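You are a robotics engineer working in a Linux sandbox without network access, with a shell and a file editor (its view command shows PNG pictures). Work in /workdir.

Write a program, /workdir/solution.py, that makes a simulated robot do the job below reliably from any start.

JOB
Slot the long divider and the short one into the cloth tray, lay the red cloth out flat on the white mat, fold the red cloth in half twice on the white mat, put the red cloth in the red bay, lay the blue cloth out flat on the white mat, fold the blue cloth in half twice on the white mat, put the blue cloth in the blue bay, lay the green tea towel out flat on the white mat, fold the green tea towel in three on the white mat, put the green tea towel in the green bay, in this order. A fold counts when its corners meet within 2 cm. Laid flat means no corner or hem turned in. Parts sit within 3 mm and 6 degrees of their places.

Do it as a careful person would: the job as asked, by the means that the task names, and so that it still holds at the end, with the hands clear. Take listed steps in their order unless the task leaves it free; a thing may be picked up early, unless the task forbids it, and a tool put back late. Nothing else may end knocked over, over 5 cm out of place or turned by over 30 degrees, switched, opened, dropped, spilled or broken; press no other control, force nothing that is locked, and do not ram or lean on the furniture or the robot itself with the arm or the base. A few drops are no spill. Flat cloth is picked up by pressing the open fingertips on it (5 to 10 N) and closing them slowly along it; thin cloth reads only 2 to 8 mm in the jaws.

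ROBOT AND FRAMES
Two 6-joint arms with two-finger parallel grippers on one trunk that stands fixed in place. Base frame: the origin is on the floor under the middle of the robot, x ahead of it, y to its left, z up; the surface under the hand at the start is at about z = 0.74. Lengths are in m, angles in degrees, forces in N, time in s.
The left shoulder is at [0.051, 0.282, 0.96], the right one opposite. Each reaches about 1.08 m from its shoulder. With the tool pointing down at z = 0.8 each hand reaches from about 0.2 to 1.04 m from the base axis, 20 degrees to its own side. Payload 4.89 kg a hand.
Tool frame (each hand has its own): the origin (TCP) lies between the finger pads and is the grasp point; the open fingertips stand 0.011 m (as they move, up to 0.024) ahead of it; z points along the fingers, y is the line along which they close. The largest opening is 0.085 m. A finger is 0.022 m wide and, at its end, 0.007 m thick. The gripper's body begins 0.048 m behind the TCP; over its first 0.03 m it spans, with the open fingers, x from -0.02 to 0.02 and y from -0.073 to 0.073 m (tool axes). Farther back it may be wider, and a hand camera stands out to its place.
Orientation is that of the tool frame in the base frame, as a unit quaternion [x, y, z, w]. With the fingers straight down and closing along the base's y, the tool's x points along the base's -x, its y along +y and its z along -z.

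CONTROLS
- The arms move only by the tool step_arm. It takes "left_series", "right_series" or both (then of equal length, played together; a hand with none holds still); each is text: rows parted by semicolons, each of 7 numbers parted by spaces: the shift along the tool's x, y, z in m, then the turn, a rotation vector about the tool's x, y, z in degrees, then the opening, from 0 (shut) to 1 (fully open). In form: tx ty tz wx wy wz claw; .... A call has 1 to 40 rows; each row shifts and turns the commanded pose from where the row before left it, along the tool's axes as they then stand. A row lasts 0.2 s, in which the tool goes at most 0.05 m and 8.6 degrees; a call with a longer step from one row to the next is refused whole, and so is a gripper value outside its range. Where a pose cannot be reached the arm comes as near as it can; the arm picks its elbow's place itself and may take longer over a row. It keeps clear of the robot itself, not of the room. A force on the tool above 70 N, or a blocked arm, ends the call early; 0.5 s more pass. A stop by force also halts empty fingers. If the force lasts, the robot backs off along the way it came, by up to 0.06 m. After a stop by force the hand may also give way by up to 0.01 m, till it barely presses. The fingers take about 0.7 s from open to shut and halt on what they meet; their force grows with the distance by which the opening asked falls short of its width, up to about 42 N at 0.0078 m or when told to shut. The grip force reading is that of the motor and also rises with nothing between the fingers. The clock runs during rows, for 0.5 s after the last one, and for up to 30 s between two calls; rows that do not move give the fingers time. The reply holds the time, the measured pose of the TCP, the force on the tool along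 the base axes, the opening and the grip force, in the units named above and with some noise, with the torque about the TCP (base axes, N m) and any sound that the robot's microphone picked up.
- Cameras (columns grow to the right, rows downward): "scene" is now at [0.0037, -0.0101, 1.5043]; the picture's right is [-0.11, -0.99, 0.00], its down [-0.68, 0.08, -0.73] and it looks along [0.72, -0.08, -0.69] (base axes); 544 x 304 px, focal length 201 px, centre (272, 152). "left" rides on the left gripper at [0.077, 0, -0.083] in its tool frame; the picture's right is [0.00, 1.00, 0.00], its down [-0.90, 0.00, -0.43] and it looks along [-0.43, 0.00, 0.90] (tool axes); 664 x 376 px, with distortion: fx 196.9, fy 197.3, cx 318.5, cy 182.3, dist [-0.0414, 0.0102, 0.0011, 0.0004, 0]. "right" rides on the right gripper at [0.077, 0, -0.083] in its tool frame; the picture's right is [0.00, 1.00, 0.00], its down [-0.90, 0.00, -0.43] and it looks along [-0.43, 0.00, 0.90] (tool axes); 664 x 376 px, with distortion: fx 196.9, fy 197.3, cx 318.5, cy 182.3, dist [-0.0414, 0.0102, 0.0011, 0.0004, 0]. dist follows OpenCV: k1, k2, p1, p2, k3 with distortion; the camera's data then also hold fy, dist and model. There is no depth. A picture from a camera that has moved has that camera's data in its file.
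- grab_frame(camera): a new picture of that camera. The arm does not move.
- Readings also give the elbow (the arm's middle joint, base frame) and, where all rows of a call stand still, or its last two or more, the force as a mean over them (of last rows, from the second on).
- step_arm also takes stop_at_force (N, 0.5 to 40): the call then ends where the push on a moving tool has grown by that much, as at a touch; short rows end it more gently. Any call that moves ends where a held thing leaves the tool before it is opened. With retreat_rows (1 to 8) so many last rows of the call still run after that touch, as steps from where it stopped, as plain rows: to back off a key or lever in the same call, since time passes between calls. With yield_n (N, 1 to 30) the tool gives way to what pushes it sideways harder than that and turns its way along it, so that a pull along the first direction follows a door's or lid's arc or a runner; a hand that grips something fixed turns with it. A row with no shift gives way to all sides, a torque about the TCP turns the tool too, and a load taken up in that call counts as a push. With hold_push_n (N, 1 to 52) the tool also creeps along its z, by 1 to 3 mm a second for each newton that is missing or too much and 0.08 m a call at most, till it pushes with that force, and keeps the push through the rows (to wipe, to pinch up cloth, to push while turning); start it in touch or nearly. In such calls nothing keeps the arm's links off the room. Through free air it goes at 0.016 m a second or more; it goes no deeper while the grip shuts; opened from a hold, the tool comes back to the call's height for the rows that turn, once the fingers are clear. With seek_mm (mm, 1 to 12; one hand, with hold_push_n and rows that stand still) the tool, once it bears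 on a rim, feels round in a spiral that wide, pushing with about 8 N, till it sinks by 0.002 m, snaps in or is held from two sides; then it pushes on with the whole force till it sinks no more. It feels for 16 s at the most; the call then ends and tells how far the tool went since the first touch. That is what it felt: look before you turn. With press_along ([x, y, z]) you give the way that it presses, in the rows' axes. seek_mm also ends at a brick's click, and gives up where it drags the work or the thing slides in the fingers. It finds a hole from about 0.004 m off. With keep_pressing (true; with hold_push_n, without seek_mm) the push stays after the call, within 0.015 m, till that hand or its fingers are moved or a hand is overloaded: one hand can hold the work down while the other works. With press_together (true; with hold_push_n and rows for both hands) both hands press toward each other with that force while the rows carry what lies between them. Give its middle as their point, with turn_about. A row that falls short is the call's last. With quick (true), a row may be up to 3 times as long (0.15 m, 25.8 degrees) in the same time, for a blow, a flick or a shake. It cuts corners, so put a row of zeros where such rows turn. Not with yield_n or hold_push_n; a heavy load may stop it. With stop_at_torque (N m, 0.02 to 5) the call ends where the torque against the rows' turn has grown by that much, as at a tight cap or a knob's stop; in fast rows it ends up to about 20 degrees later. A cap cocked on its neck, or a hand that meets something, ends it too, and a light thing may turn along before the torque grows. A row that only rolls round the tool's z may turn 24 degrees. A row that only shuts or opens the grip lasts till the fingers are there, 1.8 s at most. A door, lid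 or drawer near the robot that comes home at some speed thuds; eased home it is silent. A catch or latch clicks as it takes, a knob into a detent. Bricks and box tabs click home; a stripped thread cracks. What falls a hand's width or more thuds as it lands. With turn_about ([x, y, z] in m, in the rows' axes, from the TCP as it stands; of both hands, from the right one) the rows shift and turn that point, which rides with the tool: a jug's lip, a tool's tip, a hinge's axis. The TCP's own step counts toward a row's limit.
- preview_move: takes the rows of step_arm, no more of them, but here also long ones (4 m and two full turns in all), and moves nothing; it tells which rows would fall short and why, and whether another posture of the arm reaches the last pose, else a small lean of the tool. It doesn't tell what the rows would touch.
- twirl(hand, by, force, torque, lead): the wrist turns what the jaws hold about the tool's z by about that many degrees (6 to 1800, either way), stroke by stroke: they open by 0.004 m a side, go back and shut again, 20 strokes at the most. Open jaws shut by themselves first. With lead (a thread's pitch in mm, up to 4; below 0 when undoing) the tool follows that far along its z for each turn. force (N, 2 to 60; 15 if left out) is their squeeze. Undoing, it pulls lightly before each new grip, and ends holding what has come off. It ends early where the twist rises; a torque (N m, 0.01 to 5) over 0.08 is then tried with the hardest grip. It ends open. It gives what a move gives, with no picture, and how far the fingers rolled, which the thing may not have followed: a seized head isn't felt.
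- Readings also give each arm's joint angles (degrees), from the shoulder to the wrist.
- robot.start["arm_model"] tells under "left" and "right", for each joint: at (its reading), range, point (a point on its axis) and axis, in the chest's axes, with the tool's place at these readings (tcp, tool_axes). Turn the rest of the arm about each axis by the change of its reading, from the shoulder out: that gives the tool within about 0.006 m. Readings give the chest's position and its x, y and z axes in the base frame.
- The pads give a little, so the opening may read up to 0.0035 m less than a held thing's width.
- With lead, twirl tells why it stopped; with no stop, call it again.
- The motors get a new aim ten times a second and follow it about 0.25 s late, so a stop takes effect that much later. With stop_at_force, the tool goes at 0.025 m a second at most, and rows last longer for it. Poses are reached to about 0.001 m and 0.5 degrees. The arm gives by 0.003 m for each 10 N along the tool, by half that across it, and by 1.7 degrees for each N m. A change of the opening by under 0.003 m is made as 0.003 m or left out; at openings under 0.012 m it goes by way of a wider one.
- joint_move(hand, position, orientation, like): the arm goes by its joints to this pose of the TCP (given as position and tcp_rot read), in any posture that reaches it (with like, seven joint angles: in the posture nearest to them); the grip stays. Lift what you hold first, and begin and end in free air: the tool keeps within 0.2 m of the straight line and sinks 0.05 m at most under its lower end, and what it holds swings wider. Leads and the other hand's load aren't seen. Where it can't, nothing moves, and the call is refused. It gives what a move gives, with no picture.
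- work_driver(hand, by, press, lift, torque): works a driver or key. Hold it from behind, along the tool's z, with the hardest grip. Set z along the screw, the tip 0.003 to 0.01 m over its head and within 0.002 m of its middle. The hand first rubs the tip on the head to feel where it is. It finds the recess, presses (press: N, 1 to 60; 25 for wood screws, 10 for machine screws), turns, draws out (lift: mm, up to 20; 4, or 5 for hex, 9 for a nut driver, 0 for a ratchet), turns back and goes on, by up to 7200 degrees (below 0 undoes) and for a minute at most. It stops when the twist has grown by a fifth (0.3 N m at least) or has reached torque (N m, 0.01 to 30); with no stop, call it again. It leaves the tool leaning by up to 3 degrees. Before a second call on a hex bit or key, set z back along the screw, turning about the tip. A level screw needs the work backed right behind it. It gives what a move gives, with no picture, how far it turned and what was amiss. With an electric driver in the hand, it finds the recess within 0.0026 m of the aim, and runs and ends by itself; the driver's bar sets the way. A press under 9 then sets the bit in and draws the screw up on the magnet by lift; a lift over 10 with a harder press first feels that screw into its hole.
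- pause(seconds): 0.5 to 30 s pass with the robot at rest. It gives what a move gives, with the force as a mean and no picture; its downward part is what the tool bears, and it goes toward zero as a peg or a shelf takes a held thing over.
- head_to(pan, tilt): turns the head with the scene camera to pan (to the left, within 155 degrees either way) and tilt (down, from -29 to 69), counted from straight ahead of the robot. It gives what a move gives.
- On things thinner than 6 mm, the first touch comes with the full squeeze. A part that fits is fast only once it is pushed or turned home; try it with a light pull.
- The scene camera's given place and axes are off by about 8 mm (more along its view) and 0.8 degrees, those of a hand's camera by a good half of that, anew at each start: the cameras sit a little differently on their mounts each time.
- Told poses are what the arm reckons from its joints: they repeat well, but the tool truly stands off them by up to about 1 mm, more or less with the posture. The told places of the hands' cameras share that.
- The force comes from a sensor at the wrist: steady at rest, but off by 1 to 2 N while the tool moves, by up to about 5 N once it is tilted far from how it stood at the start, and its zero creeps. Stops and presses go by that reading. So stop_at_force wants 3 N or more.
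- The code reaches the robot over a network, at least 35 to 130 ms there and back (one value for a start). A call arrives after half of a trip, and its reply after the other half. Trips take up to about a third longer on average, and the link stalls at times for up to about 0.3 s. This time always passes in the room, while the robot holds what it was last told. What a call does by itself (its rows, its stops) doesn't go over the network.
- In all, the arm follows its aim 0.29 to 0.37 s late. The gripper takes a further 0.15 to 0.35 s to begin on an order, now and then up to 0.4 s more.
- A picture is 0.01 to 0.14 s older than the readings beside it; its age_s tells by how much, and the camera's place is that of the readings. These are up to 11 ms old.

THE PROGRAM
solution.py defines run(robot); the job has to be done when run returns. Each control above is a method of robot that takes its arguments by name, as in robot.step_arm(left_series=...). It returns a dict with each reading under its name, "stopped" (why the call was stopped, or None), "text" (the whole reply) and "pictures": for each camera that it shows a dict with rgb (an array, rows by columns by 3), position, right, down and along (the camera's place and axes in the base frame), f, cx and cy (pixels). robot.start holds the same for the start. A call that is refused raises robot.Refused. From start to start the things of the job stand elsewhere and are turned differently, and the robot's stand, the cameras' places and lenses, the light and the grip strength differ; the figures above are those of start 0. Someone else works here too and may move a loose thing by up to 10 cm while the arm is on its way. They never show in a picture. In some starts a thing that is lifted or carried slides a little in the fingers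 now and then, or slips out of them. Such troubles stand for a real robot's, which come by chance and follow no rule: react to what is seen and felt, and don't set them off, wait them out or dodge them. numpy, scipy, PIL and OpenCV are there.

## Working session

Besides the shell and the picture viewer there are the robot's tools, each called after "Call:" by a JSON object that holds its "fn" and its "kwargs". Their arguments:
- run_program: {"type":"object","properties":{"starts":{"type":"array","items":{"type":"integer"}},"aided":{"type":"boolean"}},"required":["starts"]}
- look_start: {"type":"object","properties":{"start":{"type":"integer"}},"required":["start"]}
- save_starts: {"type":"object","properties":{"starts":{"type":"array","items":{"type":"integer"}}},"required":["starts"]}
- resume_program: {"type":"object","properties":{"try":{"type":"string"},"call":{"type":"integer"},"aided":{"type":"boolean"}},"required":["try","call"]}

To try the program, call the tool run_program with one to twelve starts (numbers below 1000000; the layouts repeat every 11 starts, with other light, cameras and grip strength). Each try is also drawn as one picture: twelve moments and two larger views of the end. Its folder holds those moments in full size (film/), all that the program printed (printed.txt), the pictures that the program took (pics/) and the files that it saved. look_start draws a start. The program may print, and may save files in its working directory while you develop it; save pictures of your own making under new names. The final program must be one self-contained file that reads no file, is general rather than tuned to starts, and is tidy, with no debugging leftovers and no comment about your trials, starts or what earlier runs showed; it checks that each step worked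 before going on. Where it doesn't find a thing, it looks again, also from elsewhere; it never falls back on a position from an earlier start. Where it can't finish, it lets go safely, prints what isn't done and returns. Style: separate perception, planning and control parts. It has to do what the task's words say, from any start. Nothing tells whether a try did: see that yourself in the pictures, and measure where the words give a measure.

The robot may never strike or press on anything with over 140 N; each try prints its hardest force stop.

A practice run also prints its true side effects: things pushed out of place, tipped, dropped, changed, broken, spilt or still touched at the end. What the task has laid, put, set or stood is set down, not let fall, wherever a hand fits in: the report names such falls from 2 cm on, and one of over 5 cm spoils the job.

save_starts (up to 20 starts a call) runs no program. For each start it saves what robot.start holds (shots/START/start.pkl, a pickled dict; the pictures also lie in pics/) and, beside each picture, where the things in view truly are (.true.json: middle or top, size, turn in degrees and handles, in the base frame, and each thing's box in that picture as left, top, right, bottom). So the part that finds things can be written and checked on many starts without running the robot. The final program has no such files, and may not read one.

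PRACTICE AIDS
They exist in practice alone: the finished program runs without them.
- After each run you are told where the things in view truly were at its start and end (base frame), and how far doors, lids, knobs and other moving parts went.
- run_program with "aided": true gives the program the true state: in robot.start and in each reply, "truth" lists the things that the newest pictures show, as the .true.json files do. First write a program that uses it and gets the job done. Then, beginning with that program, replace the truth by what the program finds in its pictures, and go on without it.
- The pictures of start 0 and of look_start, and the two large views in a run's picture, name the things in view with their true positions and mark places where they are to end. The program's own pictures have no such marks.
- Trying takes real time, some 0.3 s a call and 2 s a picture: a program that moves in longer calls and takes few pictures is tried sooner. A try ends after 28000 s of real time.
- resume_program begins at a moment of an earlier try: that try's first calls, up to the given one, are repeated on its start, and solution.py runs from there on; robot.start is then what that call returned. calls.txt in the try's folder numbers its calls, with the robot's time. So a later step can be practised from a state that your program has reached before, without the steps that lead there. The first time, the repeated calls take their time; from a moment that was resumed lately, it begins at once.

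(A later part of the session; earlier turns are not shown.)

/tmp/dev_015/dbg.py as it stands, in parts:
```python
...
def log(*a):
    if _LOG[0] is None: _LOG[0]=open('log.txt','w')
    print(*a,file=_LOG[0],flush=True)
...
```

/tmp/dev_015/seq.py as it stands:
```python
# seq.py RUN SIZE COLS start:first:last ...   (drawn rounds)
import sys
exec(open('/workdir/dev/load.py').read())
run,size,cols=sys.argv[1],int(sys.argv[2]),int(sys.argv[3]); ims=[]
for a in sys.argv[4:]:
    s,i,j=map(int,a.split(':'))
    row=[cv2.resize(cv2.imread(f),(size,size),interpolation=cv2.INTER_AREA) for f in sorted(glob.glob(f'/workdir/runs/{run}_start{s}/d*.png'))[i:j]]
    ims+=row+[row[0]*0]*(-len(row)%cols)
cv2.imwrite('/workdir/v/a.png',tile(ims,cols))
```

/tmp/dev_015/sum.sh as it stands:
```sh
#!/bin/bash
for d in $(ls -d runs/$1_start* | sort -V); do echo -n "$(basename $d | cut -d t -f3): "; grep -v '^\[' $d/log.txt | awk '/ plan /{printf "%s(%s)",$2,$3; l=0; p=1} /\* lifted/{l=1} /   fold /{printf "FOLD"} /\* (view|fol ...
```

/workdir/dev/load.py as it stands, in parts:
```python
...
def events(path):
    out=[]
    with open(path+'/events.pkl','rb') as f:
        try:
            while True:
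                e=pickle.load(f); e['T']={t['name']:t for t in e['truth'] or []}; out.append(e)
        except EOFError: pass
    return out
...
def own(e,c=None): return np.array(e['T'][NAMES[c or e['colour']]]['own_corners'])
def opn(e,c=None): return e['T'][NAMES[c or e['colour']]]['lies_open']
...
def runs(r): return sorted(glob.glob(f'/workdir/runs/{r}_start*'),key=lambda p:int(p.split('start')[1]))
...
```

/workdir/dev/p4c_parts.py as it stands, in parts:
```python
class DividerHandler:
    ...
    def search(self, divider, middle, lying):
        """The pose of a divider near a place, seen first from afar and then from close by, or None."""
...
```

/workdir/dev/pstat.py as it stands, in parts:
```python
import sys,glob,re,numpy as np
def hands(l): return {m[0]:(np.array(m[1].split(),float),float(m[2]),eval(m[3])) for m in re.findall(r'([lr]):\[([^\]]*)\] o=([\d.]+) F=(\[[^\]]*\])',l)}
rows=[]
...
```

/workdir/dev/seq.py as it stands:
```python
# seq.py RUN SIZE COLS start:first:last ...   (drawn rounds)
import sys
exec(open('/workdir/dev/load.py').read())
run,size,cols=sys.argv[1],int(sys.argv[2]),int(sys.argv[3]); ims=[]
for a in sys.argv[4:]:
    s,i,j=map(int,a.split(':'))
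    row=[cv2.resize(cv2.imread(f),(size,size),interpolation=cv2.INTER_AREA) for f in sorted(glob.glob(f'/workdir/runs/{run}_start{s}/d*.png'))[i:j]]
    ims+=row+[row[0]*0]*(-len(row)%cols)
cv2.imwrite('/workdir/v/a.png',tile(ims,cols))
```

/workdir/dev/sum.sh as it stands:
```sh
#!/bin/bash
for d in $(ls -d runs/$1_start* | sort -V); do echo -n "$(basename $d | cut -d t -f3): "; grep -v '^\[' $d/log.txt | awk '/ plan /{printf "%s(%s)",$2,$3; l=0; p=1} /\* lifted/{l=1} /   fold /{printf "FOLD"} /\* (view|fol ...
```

```bash
cd /workdir; dev/sum.sh 013 | cut -c1-700; python3 dev/seq.py 013 200 10 15:0:10 2:0:10 8:0:10 4:0:10 1:0:10; ls sets
```

```text
0:  0.21 one(0.5) 0.46 part(0.6) 0.59 part(0.61) 0.55 part(0.61) 0.51 part(0.2) 0.5 part(0.35) 0.47 part(0.32) 0.48 part(0.37) 0.49 part(0.2) 0.49 part(0.28) 0.48 part(0.23) 0.48 part(0.22) 0.48 part(0.33) 0.47 part(0.28) 0.36 one(0.15) 0.31 part(0.24) 0.25 part(0.24) 0.41 part(0.09) 0.43 part(0.18) 0.44 part(0.21)X 0.43 part(0.18) 0.41 part(0.34)| 1927s
2:  0.29 one(0.62) 0.34 part(0.4) 0.41 part(0.42) 0.46 part(0.35) 0.53 hem(2.44) 0.88 hem(2.5) 0.89 hem(1.5) 0.92 hem(0.97) 0.89 part(0.68) 0.7 part(0.64) 0.9 hem(1.63) 0.88 hem(1.1) 0.89 hem(1.84) 0.91 hem(1.41) 0.91 hem(1.48) 0.91 hem(1.54) 0.9 hem(1.34) 0.9 hem(1.49) 0.91 hem(1.29) 0.83 part(0.57) 0.76 part(0.35) 0.7 part(0.29) 0.69 part(0.4) 0.67 part(0.4) 0.63 part(0.21) 0.69 part(0.42) 0.64 part(0.41) 0.63 part(0.38) 0.59 part(0.2)| 1954s
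3:  0.21 one(0.49) 0.43 part(0.99)X 0.42 part(0.7)X 0.42 part(0.52)X 0.42 part(0.41)X 0.41 part(0.31)X 0.41 part(0.3)X 0.4 part(0.29)X 0.4 part(0.27)X 0.41 part(0.29)X 0.41 part(0.27)X 0.41 part(0.29)X 0.41 part(0.29)X 0.4 part(0.3)X 0.36 part(0.29)X 0.33 part(0.18) 0.36 part(0.18) 0.57 part(0.24) 0.65 hem(0.68) 0.66 hem(0.63) 0.67 part(0.66) 0.61 part(0.56) 0.55 part(0.5) 0.49 part(0.28) 0.5 part(0.35) 0.48 part(0.2) 0.46 part(0.31) 0.45 part(0.4) 0.45 part(0.36) 0.88 part(0.37) 0.7 part(0.32)| 1960s
4:  0.29 one(0.46) 0.37 part(0.42) 0.89 hem(3.54) 0.92 hem(2.01) 0.92 hem(1.67) 0.98 FOLD 0.5  0.78 hem(2.03) 0.95 hem(1.75) 0.96 hem(1.73) 0.94 FOLD 0.49  0.43 part(0.94) 0.47 hem(1.45) 0.45 part(0.63) 0.46 hem(2.06) 0.94 hem(1.92) 0.87 hem(2.02) 0.86 hem(1.34) 0.83 hem(1.46) 0.82 hem(1.5) 0.83 hem(1.46) 0.83 hem(1.42) 0.86 hem(1.44) 0.89 hem(1.34) 0.88 hem(1.36) 0.85 hem(1.29) 0.86 hem(1.54) 0.76 hem(1.37)| 1913s
5:  0.2 one(0.43) 0.44 part(0.82) 0.76 part(0.7) 0.87 hem(2.17) 0.95 hem(2.39) 0.95 FOLD 0.51  0.83 hem(1.67) 0.97 hem(1.54) 0.93 hem(1.26) 0.96 FOLD 0.5  0.45 part(0.43) 0.55 part(0.63) 0.6 hem(3.23) 0.93 hem(1.93) 0.91 hem(1.25) 0.89 hem(1.11) 0.86 hem(1.03) 0.86 hem(1.0) 0.85 part(0.88) 0.84 hem(1.04) 0.94 FOLD 0.49  0.96 hem(1.81)| 1943s
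7:  0.21 one(0.44)X 0.23  0.23 one(0.38) 0.27 part(0.18) 0.54 part(0.45) 0.69 part(0.6) 0.77 part(0.42) 0.59 part(0.46) 0.92 part(0.42)X 0.91 part(0.28)X 0.9 part(0.28) 0.57 one(0.21) 0.4 part(0.25) 0.59 part(0.42) 0.55 part(0.27) 0.56 part(0.31) 0.54 part(0.32) 0.54 part(0.38) 0.53 part(0.23) 0.54 part(0.33) 0.53 part(0.32) 0.54 part(0.28) 0.56 part(0.23) 0.55 part(0.27) 0.56 part(0.29) 0.56 part(0.32) 0.55 part(0.31)| 1922s
8:  0.32 one(0.55) 0.43 part(0.42) 0.6 hem(2.43) 0.98 hem(2.67) 0.97 hem(1.89) 0.98 FOLD 0.5  0.44 hem(1.68) 0.5 hem(1.98) 0.86 hem(1.72) 0.96 hem(1.54) 0.96 FOLD 0.51  0.37 hem(1.57) 0.41 hem(1.52) 0.95 hem(1.67) 0.93 hem(1.46) 0.93 hem(1.48) 0.91 hem(1.41) 0.94 FOLD 0.42  0.4 hem(1.4) 0.38 part(0.44)X 0.4 part(0.56) 0.4 hem(1.16) 0.44 hem(1.56) 0.45 part(0.78) 0.93 hem(1.83)| 1918s
9:  0.32 one(0.51) 0.46 part(0.41) 0.41 part(0.37) 0.9 part(0.55)X 0.92 part(0.43)X 0.92 part(0.25) 0.82 part(0.43)X 0.82 part(0.41) 0.82 hem(3.05) 0.96 FOLD 0.49  0.62 part(0.63)X 0.61 part(0.32)X 0.6 part(0.23)X 0.6 one(0.15)X 0.6 part(0.23)X 0.34 one(0.13)X 0.33 part(0.12)X 0.28 one(0.11)X 0.32 part(0.23)X 0.46 part(0.17)X 0.36 part(0.17)X 0.35 one(0.19)X 0.34 part(0.23)X 0.37 part(0.18)X 0.26 one(0.08)X 0.3 one(0.12)X 0.27 part(0.14) 0.32 part(0.25)X 0.3 part(0.25) 0.41 one(0.18)X 0.51 part(0.31)X 0.55 part(0.2)X 0.46 one(0.14)X 0.47 one(0.12)X 0.46 part(0.15)X 0.49 part(0.22)X 0.31 part(0.2) 0.36 one(0.18)X 0.37 part(0.18)| 1915s
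10:  0.21 one(0.53) 0.44 part(0.77)X 0.45 part(0.61)X 0.44 part(0.22)X 0.44 one(0.17) 0.48 part(0.25) 0.63 part(0.48) 0.73 part(0.33)X 0.75 part(0.33)X 0.76 part(0.15) 0.59 part(0.4) 0.62 part(0.34) 0.5 part(0.4)X 0.51 part(0.39) 0.88 part(0.3) 0.59 part(0.38) 0.59 part(0.38) 0.6 part(0.38) 0.6 part(0.4) 0.6 part(0.35) 0.62 part(0.41) 0.61 part(0.34) 0.6 part(0.38) 0.61 part(0.4) 0.6 part(0.38) 0.6 part(0.34) 0.61 part(0.36) 0.61 part(0.38)| 1968s
15:  0.3 one(0.59) 0.48 part(0.94) 0.66 hem(2.95) 0.94 part(0.71) 0.77 part(0.56) 0.72 part(0.55) 0.74 hem(0.73) 0.72 part(0.4)X 0.74 part(0.45) 0.78 part(0.5) 0.68 part(0.43) 0.63 part(0.4) 0.58 part(0.37) 0.59 part(0.39) 0.58 part(0.44) 0.82 part(0.41) 0.73 part(0.4) 0.71 part(0.32)X 0.71 part(0.39) 0.75 part(0.41) 0.75 part(0.39) 0.75 part(0.18) 0.79 part(0.39) 0.78 part(0.42) 0.73 part(0.39)| 1976s
16:  0.28 one(0.42) 0.54 part(0.28) 0.62 part(0.27) 0.58 part(0.23) 0.56 part(0.18) 0.62 part(0.36) 0.56 part(0.17) 0.53 part(0.19) 0.54 part(0.17) 0.56 part(0.2) 0.57 part(0.19)X 0.58 part(0.18) 0.57 part(0.18) 0.58 part(0.18) 0.57 part(0.18) 0.57 part(0.2) 0.58 part(0.17) 0.58 part(0.16) 0.57 part(0.2) 0.57 part(0.17) 0.54 part(0.18) 0.54 part(0.2) 0.53 part(0.14) 0.57 part(0.19)X 0.57 part(0.18) 0.63 part(0.15)| 1936s
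19:  0.31 one(0.56) 0.39 part(0.19) 0.64 part(0.82) 0.73 part(0.36)X 0.74 part(0.21) 0.44 part(0.39) 0.78 part(0.43) 0.83 hem(1.76) 0.93 part(0.58)X 0.93 hem(1.5) 0.27 part(0.35) 0.77 part(0.4) 0.76 part(0.55) 0.84 part(0.42)X 0.85 part(0.41) 0.88 part(0.45) 0.82 hem(1.84) 0.85 hem(1.93) 0.83 part(0.48) 0.61 part(0.67) 0.58 part(0.29) 0.55 part(0.26) 0.55 part(0.26) 0.56 hem(2.31) 0.76 hem(2.21) 0.77 hem(1.32) 0.77 part(0.98) 0.86 part(0.43)| 1965s
011.pkl
012.pkl
013.pklTraceback (most recent call last):
  File "/workdir/dev/seq.py", line 8, in <module>
    ims+=row+[row[0]*0]*(-len(row)%cols)
              ~~~^^^
IndexError: list index out of range
```

View /workdir/v/a.png

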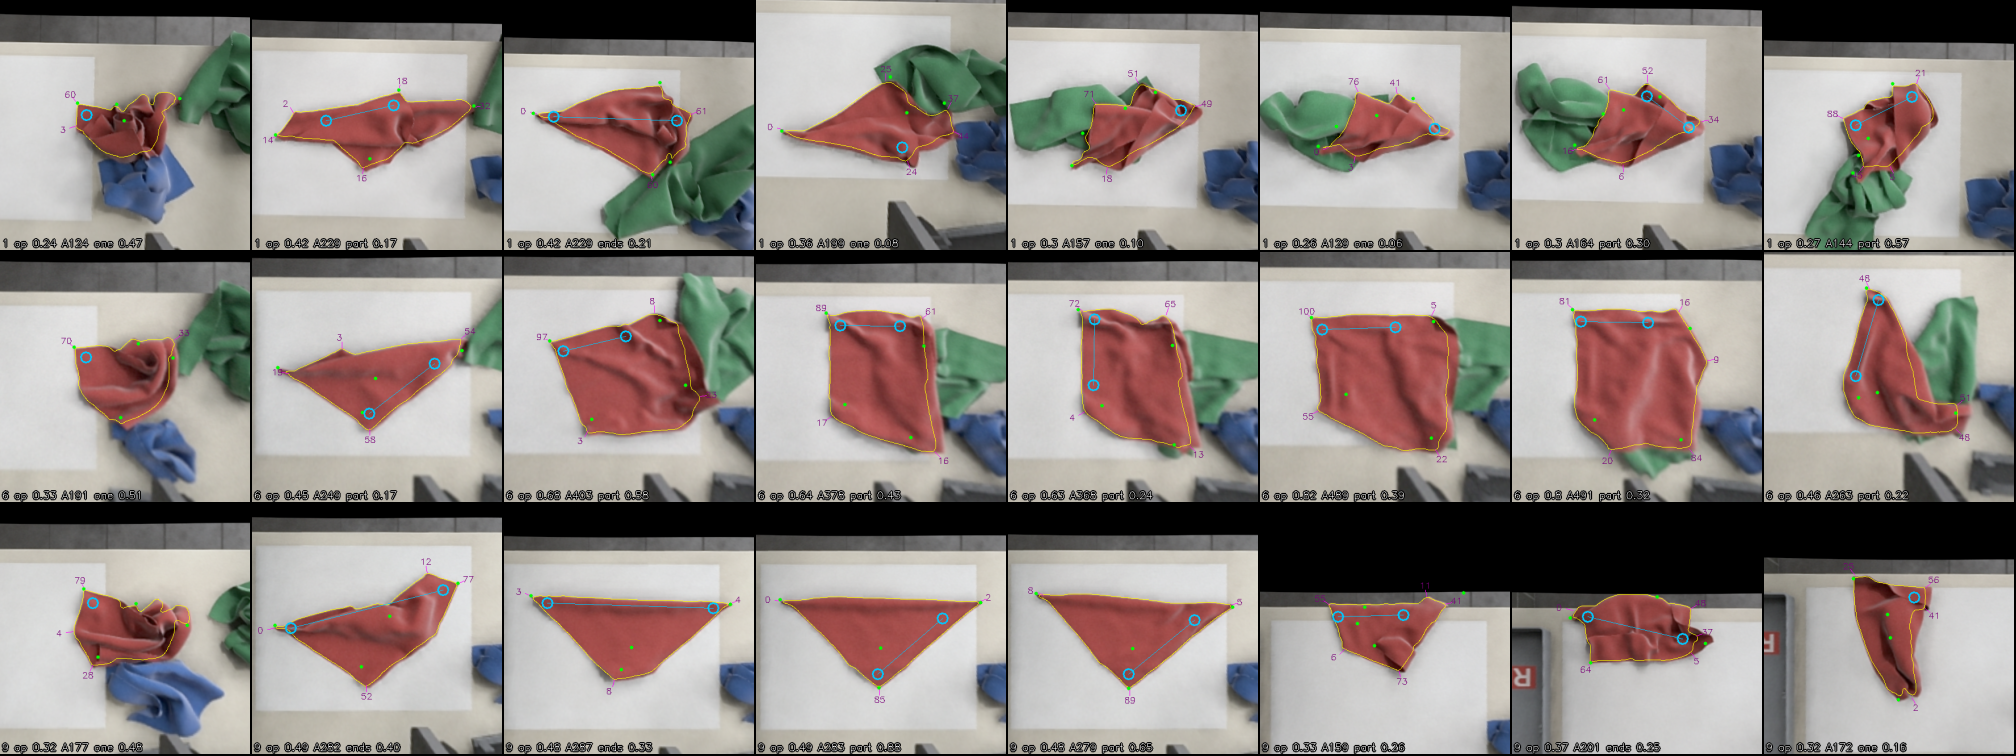

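```bash
cd /workdir; python3 dev/seq.py 013 200 10 0:2:12 7:3:13 10:10:20 16:1:11 15:2:12 19:5:15 2:5:15 4:18:28
```

```text
(no output)
```

View /workdir/v/a.png

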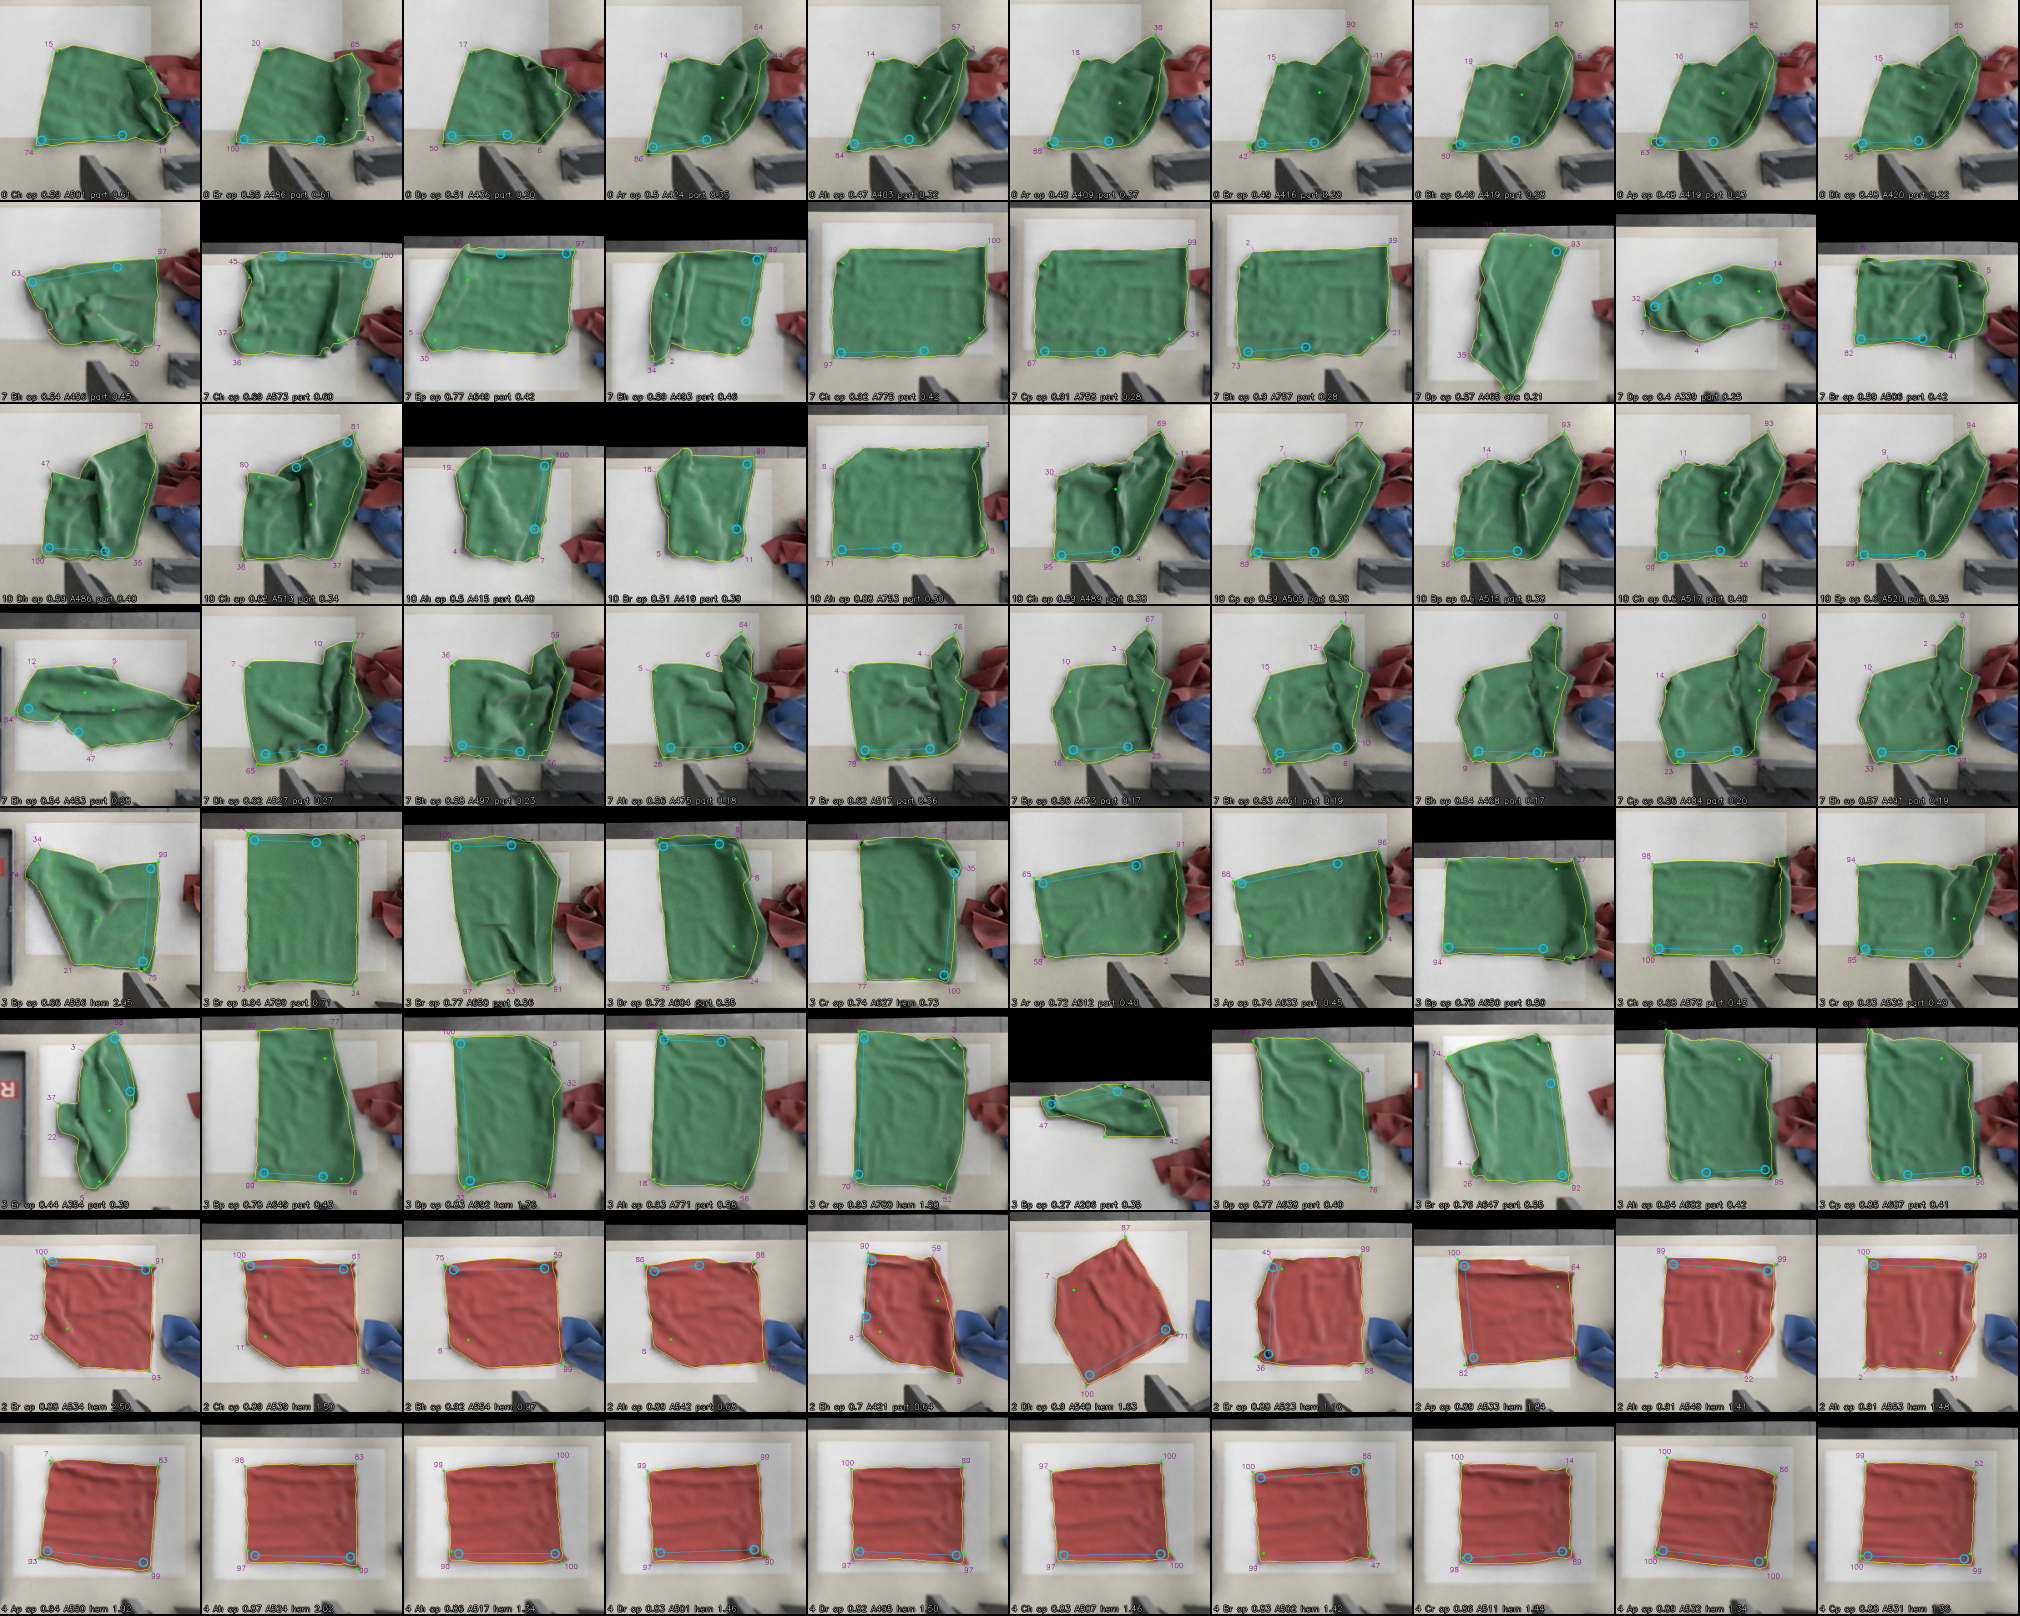

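```bash
cd /workdir; grep -c "left the tool" runs/01[123]_start*/log.txt | grep -v ":0"; grep -h "left the tool" runs/01[123]_start*/log.txt | cut -c1-260 | head -20; grep -h "left the tool" runs/01[456]_start*/log.txt | wc -l; cat dev/mkset.py
```

```text
runs/011_start1/log.txt:1
runs/011_start2/log.txt:1
runs/011_start7/log.txt:1
runs/011_start8/log.txt:2
runs/011_start9/log.txt:2
runs/012_start1/log.txt:2
runs/012_start2/log.txt:1
runs/012_start3/log.txt:3
runs/012_start6/log.txt:3
runs/012_start7/log.txt:2
runs/012_start8/log.txt:2
runs/012_start9/log.txt:22
runs/013_start0/log.txt:1
runs/013_start19/log.txt:2
runs/013_start7/log.txt:2
runs/013_start8/log.txt:2
runs/013_start9/log.txt:29
[65] step_arm  7s t=214.7 l:[ 0.594 -0.061  0.873] o=0.0 F=[0.1, -0.2, 0.3] r:[ 0.746 -0.296  0.872] o=0.004 F=[-0.3, -0.3, -0.1] stopped in row 4 (left hand): the held thing left the tool; the commanded pose is now the measured one
[25] step_arm  5s t=84.6 l:[ 0.842 -0.051  0.882] o=0.0 F=[0.5, 0.7, -0.2] r:[ 0.773 -0.227  0.88 ] o=0.0019 F=[-0.8, 0.1, -0.1] stopped in row 4 (left hand): the held thing left the tool; the commanded pose is now the measured one
[60] step_arm  5s t=201.9 l:[0.813 0.04  0.86 ] o=0.0047 F=[0.6, 0.6, -0.3] r:[ 0.81  -0.078  0.861] o=0.0 F=[0.5, -0.5, -0.8] stopped in row 4 (right hand): the held thing left the tool; the commanded pose is now the measured one
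[26] step_arm  5s t=85.0 l:[0.769 0.08  0.854] o=0.002 F=[0.2, 0.1, -0.7] r:[ 0.716 -0.107  0.854] o=0.0 F=[0.2, 0.4, -0.4] stopped in row 3 (right hand): the held thing left the tool; the commanded pose is now the measured one
[62] step_arm  4s t=193.1 l:[0.673 0.068 0.874] o=0.0 F=[-0.2, 0.0, -0.3] r:[ 0.673 -0.136  0.874] o=0.0023 F=[0.2, 0.4, -0.3] stopped in row 4 (left hand): the held thing left the tool; the commanded pose is now the measured one
[36] step_arm  6s t=103.8 l:[ 0.655 -0.288  0.869] o=0.0 F=[0.3, -0.8, -0.8] r:[ 0.681 -0.425  0.868] o=0.0024 F=[0.3, -0.4, -0.3] stopped in row 4 (left hand): the held thing left the tool; the commanded pose is now the measured one
[54] step_arm  12s t=158.3 l:[ 0.623 -0.241  1.006] o=0.0024 F=[-0.1, -0.1, 0.3] r:[ 0.79  -0.348  1.008] o=0.0 F=[-0.1, 0.0, 0.0] stopped in row 15 (right hand): the held thing left the tool; the commanded pose is now the measured one
[173] step_arm  6s t=486.7 l:[ 0.708 -0.069  0.858] o=0.0027 F=[-0.5, 0.3, -1.6] r:[ 0.819 -0.22   0.86 ] o=0.0 F=[-0.6, 0.0, -0.7] stopped in row 4 (right hand): the held thing left the tool; the commanded pose is now the measured one
[183] step_arm  9s t=521.4 l:[0.674 0.027 0.861] o=0.0 F=[-1.2, 0.5, 0.5] r:[0.791 0.037 0.86 ] o=0.0023 F=[-0.3, 0.3, -0.4] stopped in row 4 (left hand): the held thing left the tool; the commanded pose is now the measured one
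[76] step_arm  4s t=185.0 l:[ 0.665 -0.009  0.869] o=0.0029 F=[1.2, 0.1, 0.4] r:[ 0.677 -0.227  0.869] o=0.0 F=[-0.5, 0.0, 0.5] stopped in row 4 (right hand): the held thing left the tool; the commanded pose is now the measured one
[66] step_arm  6s t=150.8 l:[ 0.64  -0.003  0.887] o=0.0 F=[0.6, 0.1, -0.5] r:[0.844 0.017 0.886] o=0.0023 F=[0.4, -0.3, 0.1] stopped in row 5 (left hand): the held thing left the tool; the commanded pose is now the measured one
[119] step_arm  14s t=305.0 l:[0.64  0.087 0.957] o=0.0015 F=[-0.2, -0.7, -0.3] r:[ 0.641 -0.169  0.957] o=0.0 F=[0.3, -0.1, 0.9] stopped in row 15 (right hand): the held thing left the tool; the commanded pose is now the measured one
[228] step_arm  5s t=679.7 l:[0.629 0.013 0.887] o=0.0 F=[0.8, -0.6, -1.3] r:[0.837 0.014 0.886] o=0.0023 F=[-1.1, -0.7, -0.5] stopped in row 5 (left hand): the held thing left the tool; the commanded pose is now the measured one
[102] step_arm  5s t=280.6 l:[ 0.661 -0.143  0.846] o=0.0 F=[0.3, 0.2, -0.1] r:[ 0.658 -0.262  0.847] o=0.0023 F=[0.4, -0.1, -0.1] stopped in row 3 (left hand): the held thing left the tool; the commanded pose is now the measured one
[112] step_arm  8s t=309.7 l:[ 0.656 -0.225  0.88 ] o=0.0029 F=[0.4, 0.1, -0.9] r:[ 0.792 -0.267  0.879] o=0.0 F=[0.8, 0.0, -0.6] stopped in row 4 (right hand): the held thing left the tool; the commanded pose is now the measured one
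[141] step_arm  5s t=402.8 l:[ 0.676 -0.162  0.867] o=0.002 F=[0.2, 0.4, 0.4] r:[ 0.67  -0.277  0.867] o=0.0 F=[0.2, -0.2, 0.0] stopped in row 4 (right hand): the held thing left the tool; the commanded pose is now the measured one
[131] step_arm  4s t=382.9 l:[0.827 0.091 0.858] o=0.0025 F=[0.3, 0.4, 0.5] r:[ 0.821 -0.12   0.857] o=0.0 F=[-0.2, -1.0, -0.3] stopped in row 4 (right hand): the held thing left the tool; the commanded pose is now the measured one
[231] step_arm  5s t=715.5 l:[0.738 0.086 0.854] o=0.0 F=[0.6, 0.5, -0.2] r:[ 0.738 -0.11   0.855] o=0.008 F=[0.9, -0.3, -1.2] stopped in row 4 (left hand): the held thing left the tool; the commanded pose is now the measured one
[127] step_arm  8s t=320.5 l:[0.69  0.072 0.874] o=0.0 F=[-0.7, 0.0, -0.1] r:[0.751 0.006 0.872] o=0.0033 F=[0.5, -0.4, -1.0] stopped in row 4 (left hand): the held thing left the tool; the commanded pose is now the measured one
[242] step_arm  5s t=671.0 l:[0.808 0.023 0.861] o=0.0 F=[0.2, -0.2, -0.2] r:[ 0.824 -0.167  0.861] o=0.0023 F=[0.5, -0.2, 0.1] stopped in row 4 (left hand): the held thing left the tool; the commanded pose is now the measured one
6
# mkset.py RUN...  -> /workdir/sets/RUN.pkl with outlines and truth of all two-hand views
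exec(open('/workdir/dev/load.py').read())
from multiprocessing import Pool
def one(r):
    out=[]; my=None
    for f in sorted(glob.glob(r+'/g*_left.png')):
        n=int(f[-13:-9])+1; fs=[f,f"{r}/g{n:04d}_right.png"]
        if not os.path.exists(fs[1]): continue
        P=[shot(f) for f in fs]; T=P[1].truth; pos=[np.array(P[1].state[s+'_position']) for s in SIDES]
        if 'white mat' in T: my=T['white mat']['top'][1]
        if n<4 or min(pos[0][2],pos[1][2])<0.98 or my is None or min(P[1].state[s+'_opening'] for s in SIDES)<0.08: continue
        cs=[c for c in NAMES if NAMES[c] in T]
        if not cs: continue
        c=min(cs,key=lambda c:length((np.array(T[NAMES[c]]['centre'])-(pos[0]+pos[1])/2)[:2])); t=T[NAMES[c]]
        o=find_outline(P,c,np.array(t['centre'][:2]),0.745,lambda p:p[...,1]<my-0.215)
        if o is None: continue
        out.append(dict(run=r,n=n,colour=c,mask=np.packbits(o.mask),centre=np.array(t['centre'][:2]),whole=o.whole,own=np.array(t['own_corners']),op=t['lies_open'],top=t['top_z'],files=fs,my=my,cal=P[0].pose is not P[0].told))
    return out
if __name__=='__main__':
  os.makedirs('sets',exist_ok=True)
  for run in sys.argv[1:]:
    with Pool(2) as p: D=sum(p.map(one,runs(run)),[])
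    pickle.dump(D,open(f'sets/{run}.pkl','wb')); print(run,len(D),sum(d['cal'] for d in D),[sum(d['colour']==c for d in D) for c in NAMES])
```

```bash
cd /workdir; cat > /tmp/ps.py <<'E'
exec(open('/workdir/dev/load.py').read())
import collections
S=collections.defaultdict(list)
for r in runs('013'):
    E=events(r); L=open(r+'/log.txt').read().split('\n')
    calls={int(l[1:l.index(']')]):l for l in L if l.startswith('[') and l[1].isdigit() and ']' in l[:7]}
    for i,e in enumerate(E):
        if e['ev']!='plan': continue
        n1=next((f['n'] for f in E[i+1:] if f['ev']=='done'),None)
        if n1 is None: continue
        # the call after the pinch
        import re
        for s,(p,R) in e['spots'].items():
            op=[]
            for n in range(e['n']+1,n1+1):
                m=re.search(s[0]+r':\[([^\]]*)\] o=([\d.]+)',calls.get(n,''))
                if m and float(m[2])<0.009: op.append(float(m[2]))
            pitch=round(np.degrees(np.arccos(-R[2,2])))
            v=e['var']; good=v['press']>4
            S[(pitch,good)].append(bool(op) and min(op)>0.0006)
            if r.endswith('start9') and e['n']<260: print(e['n'],s,p,pitch,v['pinch'],v['press'],op)
for k in sorted(S): print(k,len(S[k]),round(np.mean(S[k]),2))
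E
python3 /tmp/ps.py
```

```text
/tmp/ps.py:18: RuntimeWarning: invalid value encountered in arccos
  pitch=round(np.degrees(np.arccos(-R[2,2])))
Traceback (most recent call last):
  File "/tmp/ps.py", line 18, in <module>
    pitch=round(np.degrees(np.arccos(-R[2,2])))
ValueError: cannot convert float NaN to integer
```

```bash
cd /workdir; sed -i 's/np.arccos(-R\[2,2\])/np.arccos(min(1,-R[2,2]))/' /tmp/ps.py; python3 /tmp/ps.py
```

```text
28 right [ 0.667 -0.212  0.765] 0 A 2.5 [0.0024, 0.0024, 0.0024]
38 left [ 0.68  -0.221  0.765] 0 C 2.5 [0.0024, 0.0024, 0.0024]
38 right [ 0.712 -0.363  0.765] 0 C 2.5 [0.0028, 0.0028, 0.0028]
47 left [ 0.637 -0.179  0.766] 10 C 5.0 [0.0043, 0.0024, 0.0024]
47 right [ 0.721 -0.26   0.766] 10 C 5.0 [0.0024, 0.002, 0.002]
56 right [ 0.624 -0.425  0.766] 0 A 5.0 [0.0015]
56 left [ 0.635 -0.277  0.766] 0 A 5.0 [0.0]
63 right [ 0.614 -0.425  0.766] 0 D 2.5 [0.0036]
63 left [ 0.623 -0.276  0.766] 0 D 2.5 [0.0]
70 left [ 0.836 -0.222  0.765] 40 E 2.5 [0.002, 0.002, 0.002]
70 right [ 0.822 -0.34   0.765] 0 E 2.5 [0.0024, 0.0024, 0.0024]
79 right [ 0.839 -0.239  0.767] 20 A 2.5 [0.0]
79 left [ 0.704 -0.243  0.767] 10 A 2.5 [0.002]
86 right [ 0.853 -0.23   0.766] 10 B 2.5 [0.0024, 0.0024, 0.0024]
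86 left [ 0.714 -0.232  0.766] 20 B 2.5 [0.008, 0.0028, 0.0028]
95 left [ 0.646 -0.319  0.767] 10 A 2.5 [0.002, 0.002, 0.002]
95 right [ 0.853 -0.315  0.766] 0 A 2.5 [0.002, 0.002, 0.002]
140 left [ 0.647 -0.171  0.766] 0 D 2.5 [0.0]
140 right [ 0.78  -0.265  0.767] 10 D 2.5 [0.002]
147 left [ 0.648 -0.18   0.766] 10 C 2.5 [0.0]
147 right [ 0.755 -0.275  0.766] 10 C 2.5 [0.002]
154 left [ 0.648 -0.178  0.766] 10 C 2.5 [0.0]
154 right [ 0.756 -0.277  0.766] 10 C 2.5 [0.002]
161 right [ 0.646 -0.18   0.765] 0 E 5.0 [0.0]
169 right [ 0.816 -0.326  0.766] 10 B 2.5 [0.002, 0.0015, 0.0]
169 left [ 0.703 -0.234  0.766] 10 B 2.5 [0.0024, 0.0, 0.0]
178 right [ 0.701 -0.254  0.765] 0 A 5.0 [0.0]
186 right [ 0.826 -0.312  0.766] 10 C 5.0 [0.008, 0.0]
186 left [ 0.694 -0.262  0.766] 10 C 5.0 [0.002, 0.0]
194 right [ 0.687 -0.257  0.765] 0 E 2.5 [0.0084, 0.0]
203 left [ 0.641 -0.272  0.766] 20 E 2.5 [0.0028, 0.0, 0.0]
203 right [ 0.768 -0.266  0.766] 10 E 2.5 [0.0032, 0.0015, 0.0]
212 left [ 0.601 -0.21   0.766] 10 C 2.5 [0.0024, 0.0]
212 right [ 0.734 -0.279  0.766] 10 C 2.5 [0.0024, 0.0]
220 right [ 0.782 -0.285  0.766] 10 E 5.0 [0.0024, 0.0]
220 left [ 0.667 -0.257  0.766] 20 E 5.0 [0.0048, 0.0]
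228 right [ 0.749 -0.315  0.765] 0 A 2.5 [0.0024, 0.0]
237 right [ 0.783 -0.355  0.766] 20 B 2.5 [0.0084, 0.0]
237 left [ 0.698 -0.283  0.766] 20 B 2.5 [0.008, 0.0]
245 right [ 0.792 -0.36   0.766] 10 C 5.0 [0.0076, 0.0041, 0.0]
245 left [ 0.696 -0.259  0.766] 10 C 5.0 [0.008, 0.0, 0.0]
254 right [ 0.808 -0.364  0.765] 0 B 5.0 [0.0024, 0.0]
(0, False) 220 0.87
(0, True) 219 0.9
(10, False) 82 0.87
(10, True) 56 0.82
(20, False) 20 0.5
(20, True) 8 0.5
(30, False) 2 1.0
(30, True) 2 0.5
(40, False) 2 0.5
(40, True) 1 0.0
```

```bash
cd /workdir; cat > /tmp/ps.py <<'E'
exec(open('/workdir/dev/load.py').read())
for r in runs('013'):
    E=events(r)
    for i,e in enumerate(E):
        if e['ev']=='top':
            c=own(E[i+1]); print(r[-7:],e['ins'],e['claw'],e['press'],e['op'],'src z',(c[e['src'],2]-0.742).round(3),'dst z',(c[e['dst'],2]-0.742).round(3))
# layers read vs gain
import re
rows=[]
for r in runs('013'):
    E=events(r)
    for i,e in enumerate(E):
        if e['ev']=='lifted':
            p=next(f for f in E[i::-1] if f['ev']=='plan'); v0=next(f for f in E[i::-1] if f['ev']=='view'); v1=next((f for f in E[i:] if f['ev']=='view'),None)
            if v1 and len(p['spots'])==2 and opn(v0)<0.7: rows.append((max(e['open'][s] for s in p['spots']),opn(v0),opn(v1),p['hold']['kind']=='hem'))
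rows=np.array(rows)
for hem in (0,1):
  for lo,hi in ((0,0.0027),(0.0027,0.004),(0.004,1)):
    m=(rows[:,0]>lo)&(rows[:,0]<=hi)&(rows[:,3]==hem); print(hem,lo,hi,m.sum(),(rows[m,2]-rows[m,1]).mean().round(3),(rows[m,2]>0.8).mean().round(2))
E
python3 /tmp/ps.py
```

```text
_start4 0.03 0.28 1.0 [0.0021, 0.0021] src z [0.054 0.037] dst z [0.002 0.003]
_start4 0.03 0.28 1.0 [0.0024, 0.0] src z [0.016 0.013] dst z [0.013 0.014]
_start4 0.03 0.28 2.5 [0.0007, 0.0021] src z [0.048 0.051] dst z [0.013 0.012]
_start4 0.045 0.4 2.5 [0.0077, 0.0028] src z [0.028 0.043] dst z [0.013 0.011]
_start5 0.03 0.28 2.5 [0.0024, 0.0024] src z [0.04  0.039] dst z [0.001 0.   ]
_start5 0.03 0.28 2.5 [0.0029, 0.0009] src z [0.033 0.006] dst z [0.005 0.006]
_start5 0.03 0.28 2.5 [0.0024, 0.0] src z [0.015 0.002] dst z [0.004 0.   ]
_start5 0.015 0.28 1.0 [0.002, 0.0024] src z [0.065 0.057] dst z [0.002 0.001]
_start8 0.045 0.4 2.5 [0.0026, 0.0036] src z [0.027 0.027] dst z [0.021 0.003]
_start8 0.015 0.28 2.5 [0.0, 0.0017] src z [0.007 0.002] dst z [0.001 0.002]
_start8 0.015 0.28 2.5 [0.0, 0.0] src z [0.006 0.008] dst z [0.001 0.003]
_start8 0.045 0.4 1.0 [0.005, 0.004] src z [0.031 0.032] dst z [0.001 0.024]
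_start8 0.045 0.4 1.0 [0.0079, 0.0069] src z [0.044 0.03 ] dst z [0.042 0.061]
_start8 0.015 0.28 1.0 [0.004, 0.0] src z [0.001 0.014] dst z [0.001 0.013]
_start8 0.03 0.28 1.0 [0.0023, 0.0] src z [0.014 0.005] dst z [0.004 0.017]
_start8 0.015 0.28 2.5 [0.002, 0.0] src z [0.015 0.004] dst z [0.004 0.012]
_start8 0.03 0.28 2.5 [0.002, 0.0076] src z [0.015 0.009] dst z [0.004 0.013]
_start9 0.015 0.28 1.0 [0.0088, 0.002] src z [0.009 0.053] dst z [ 0.002 -0.001]
0 0 0.0027 51 0.061 0.1
0 0.0027 0.004 52 0.025 0.0
0 0.004 1 21 0.075 0.1
1 0 0.0027 12 0.238 0.58
1 0.0027 0.004 3 0.073 0.0
1 0.004 1 1 -0.02 0.0
```

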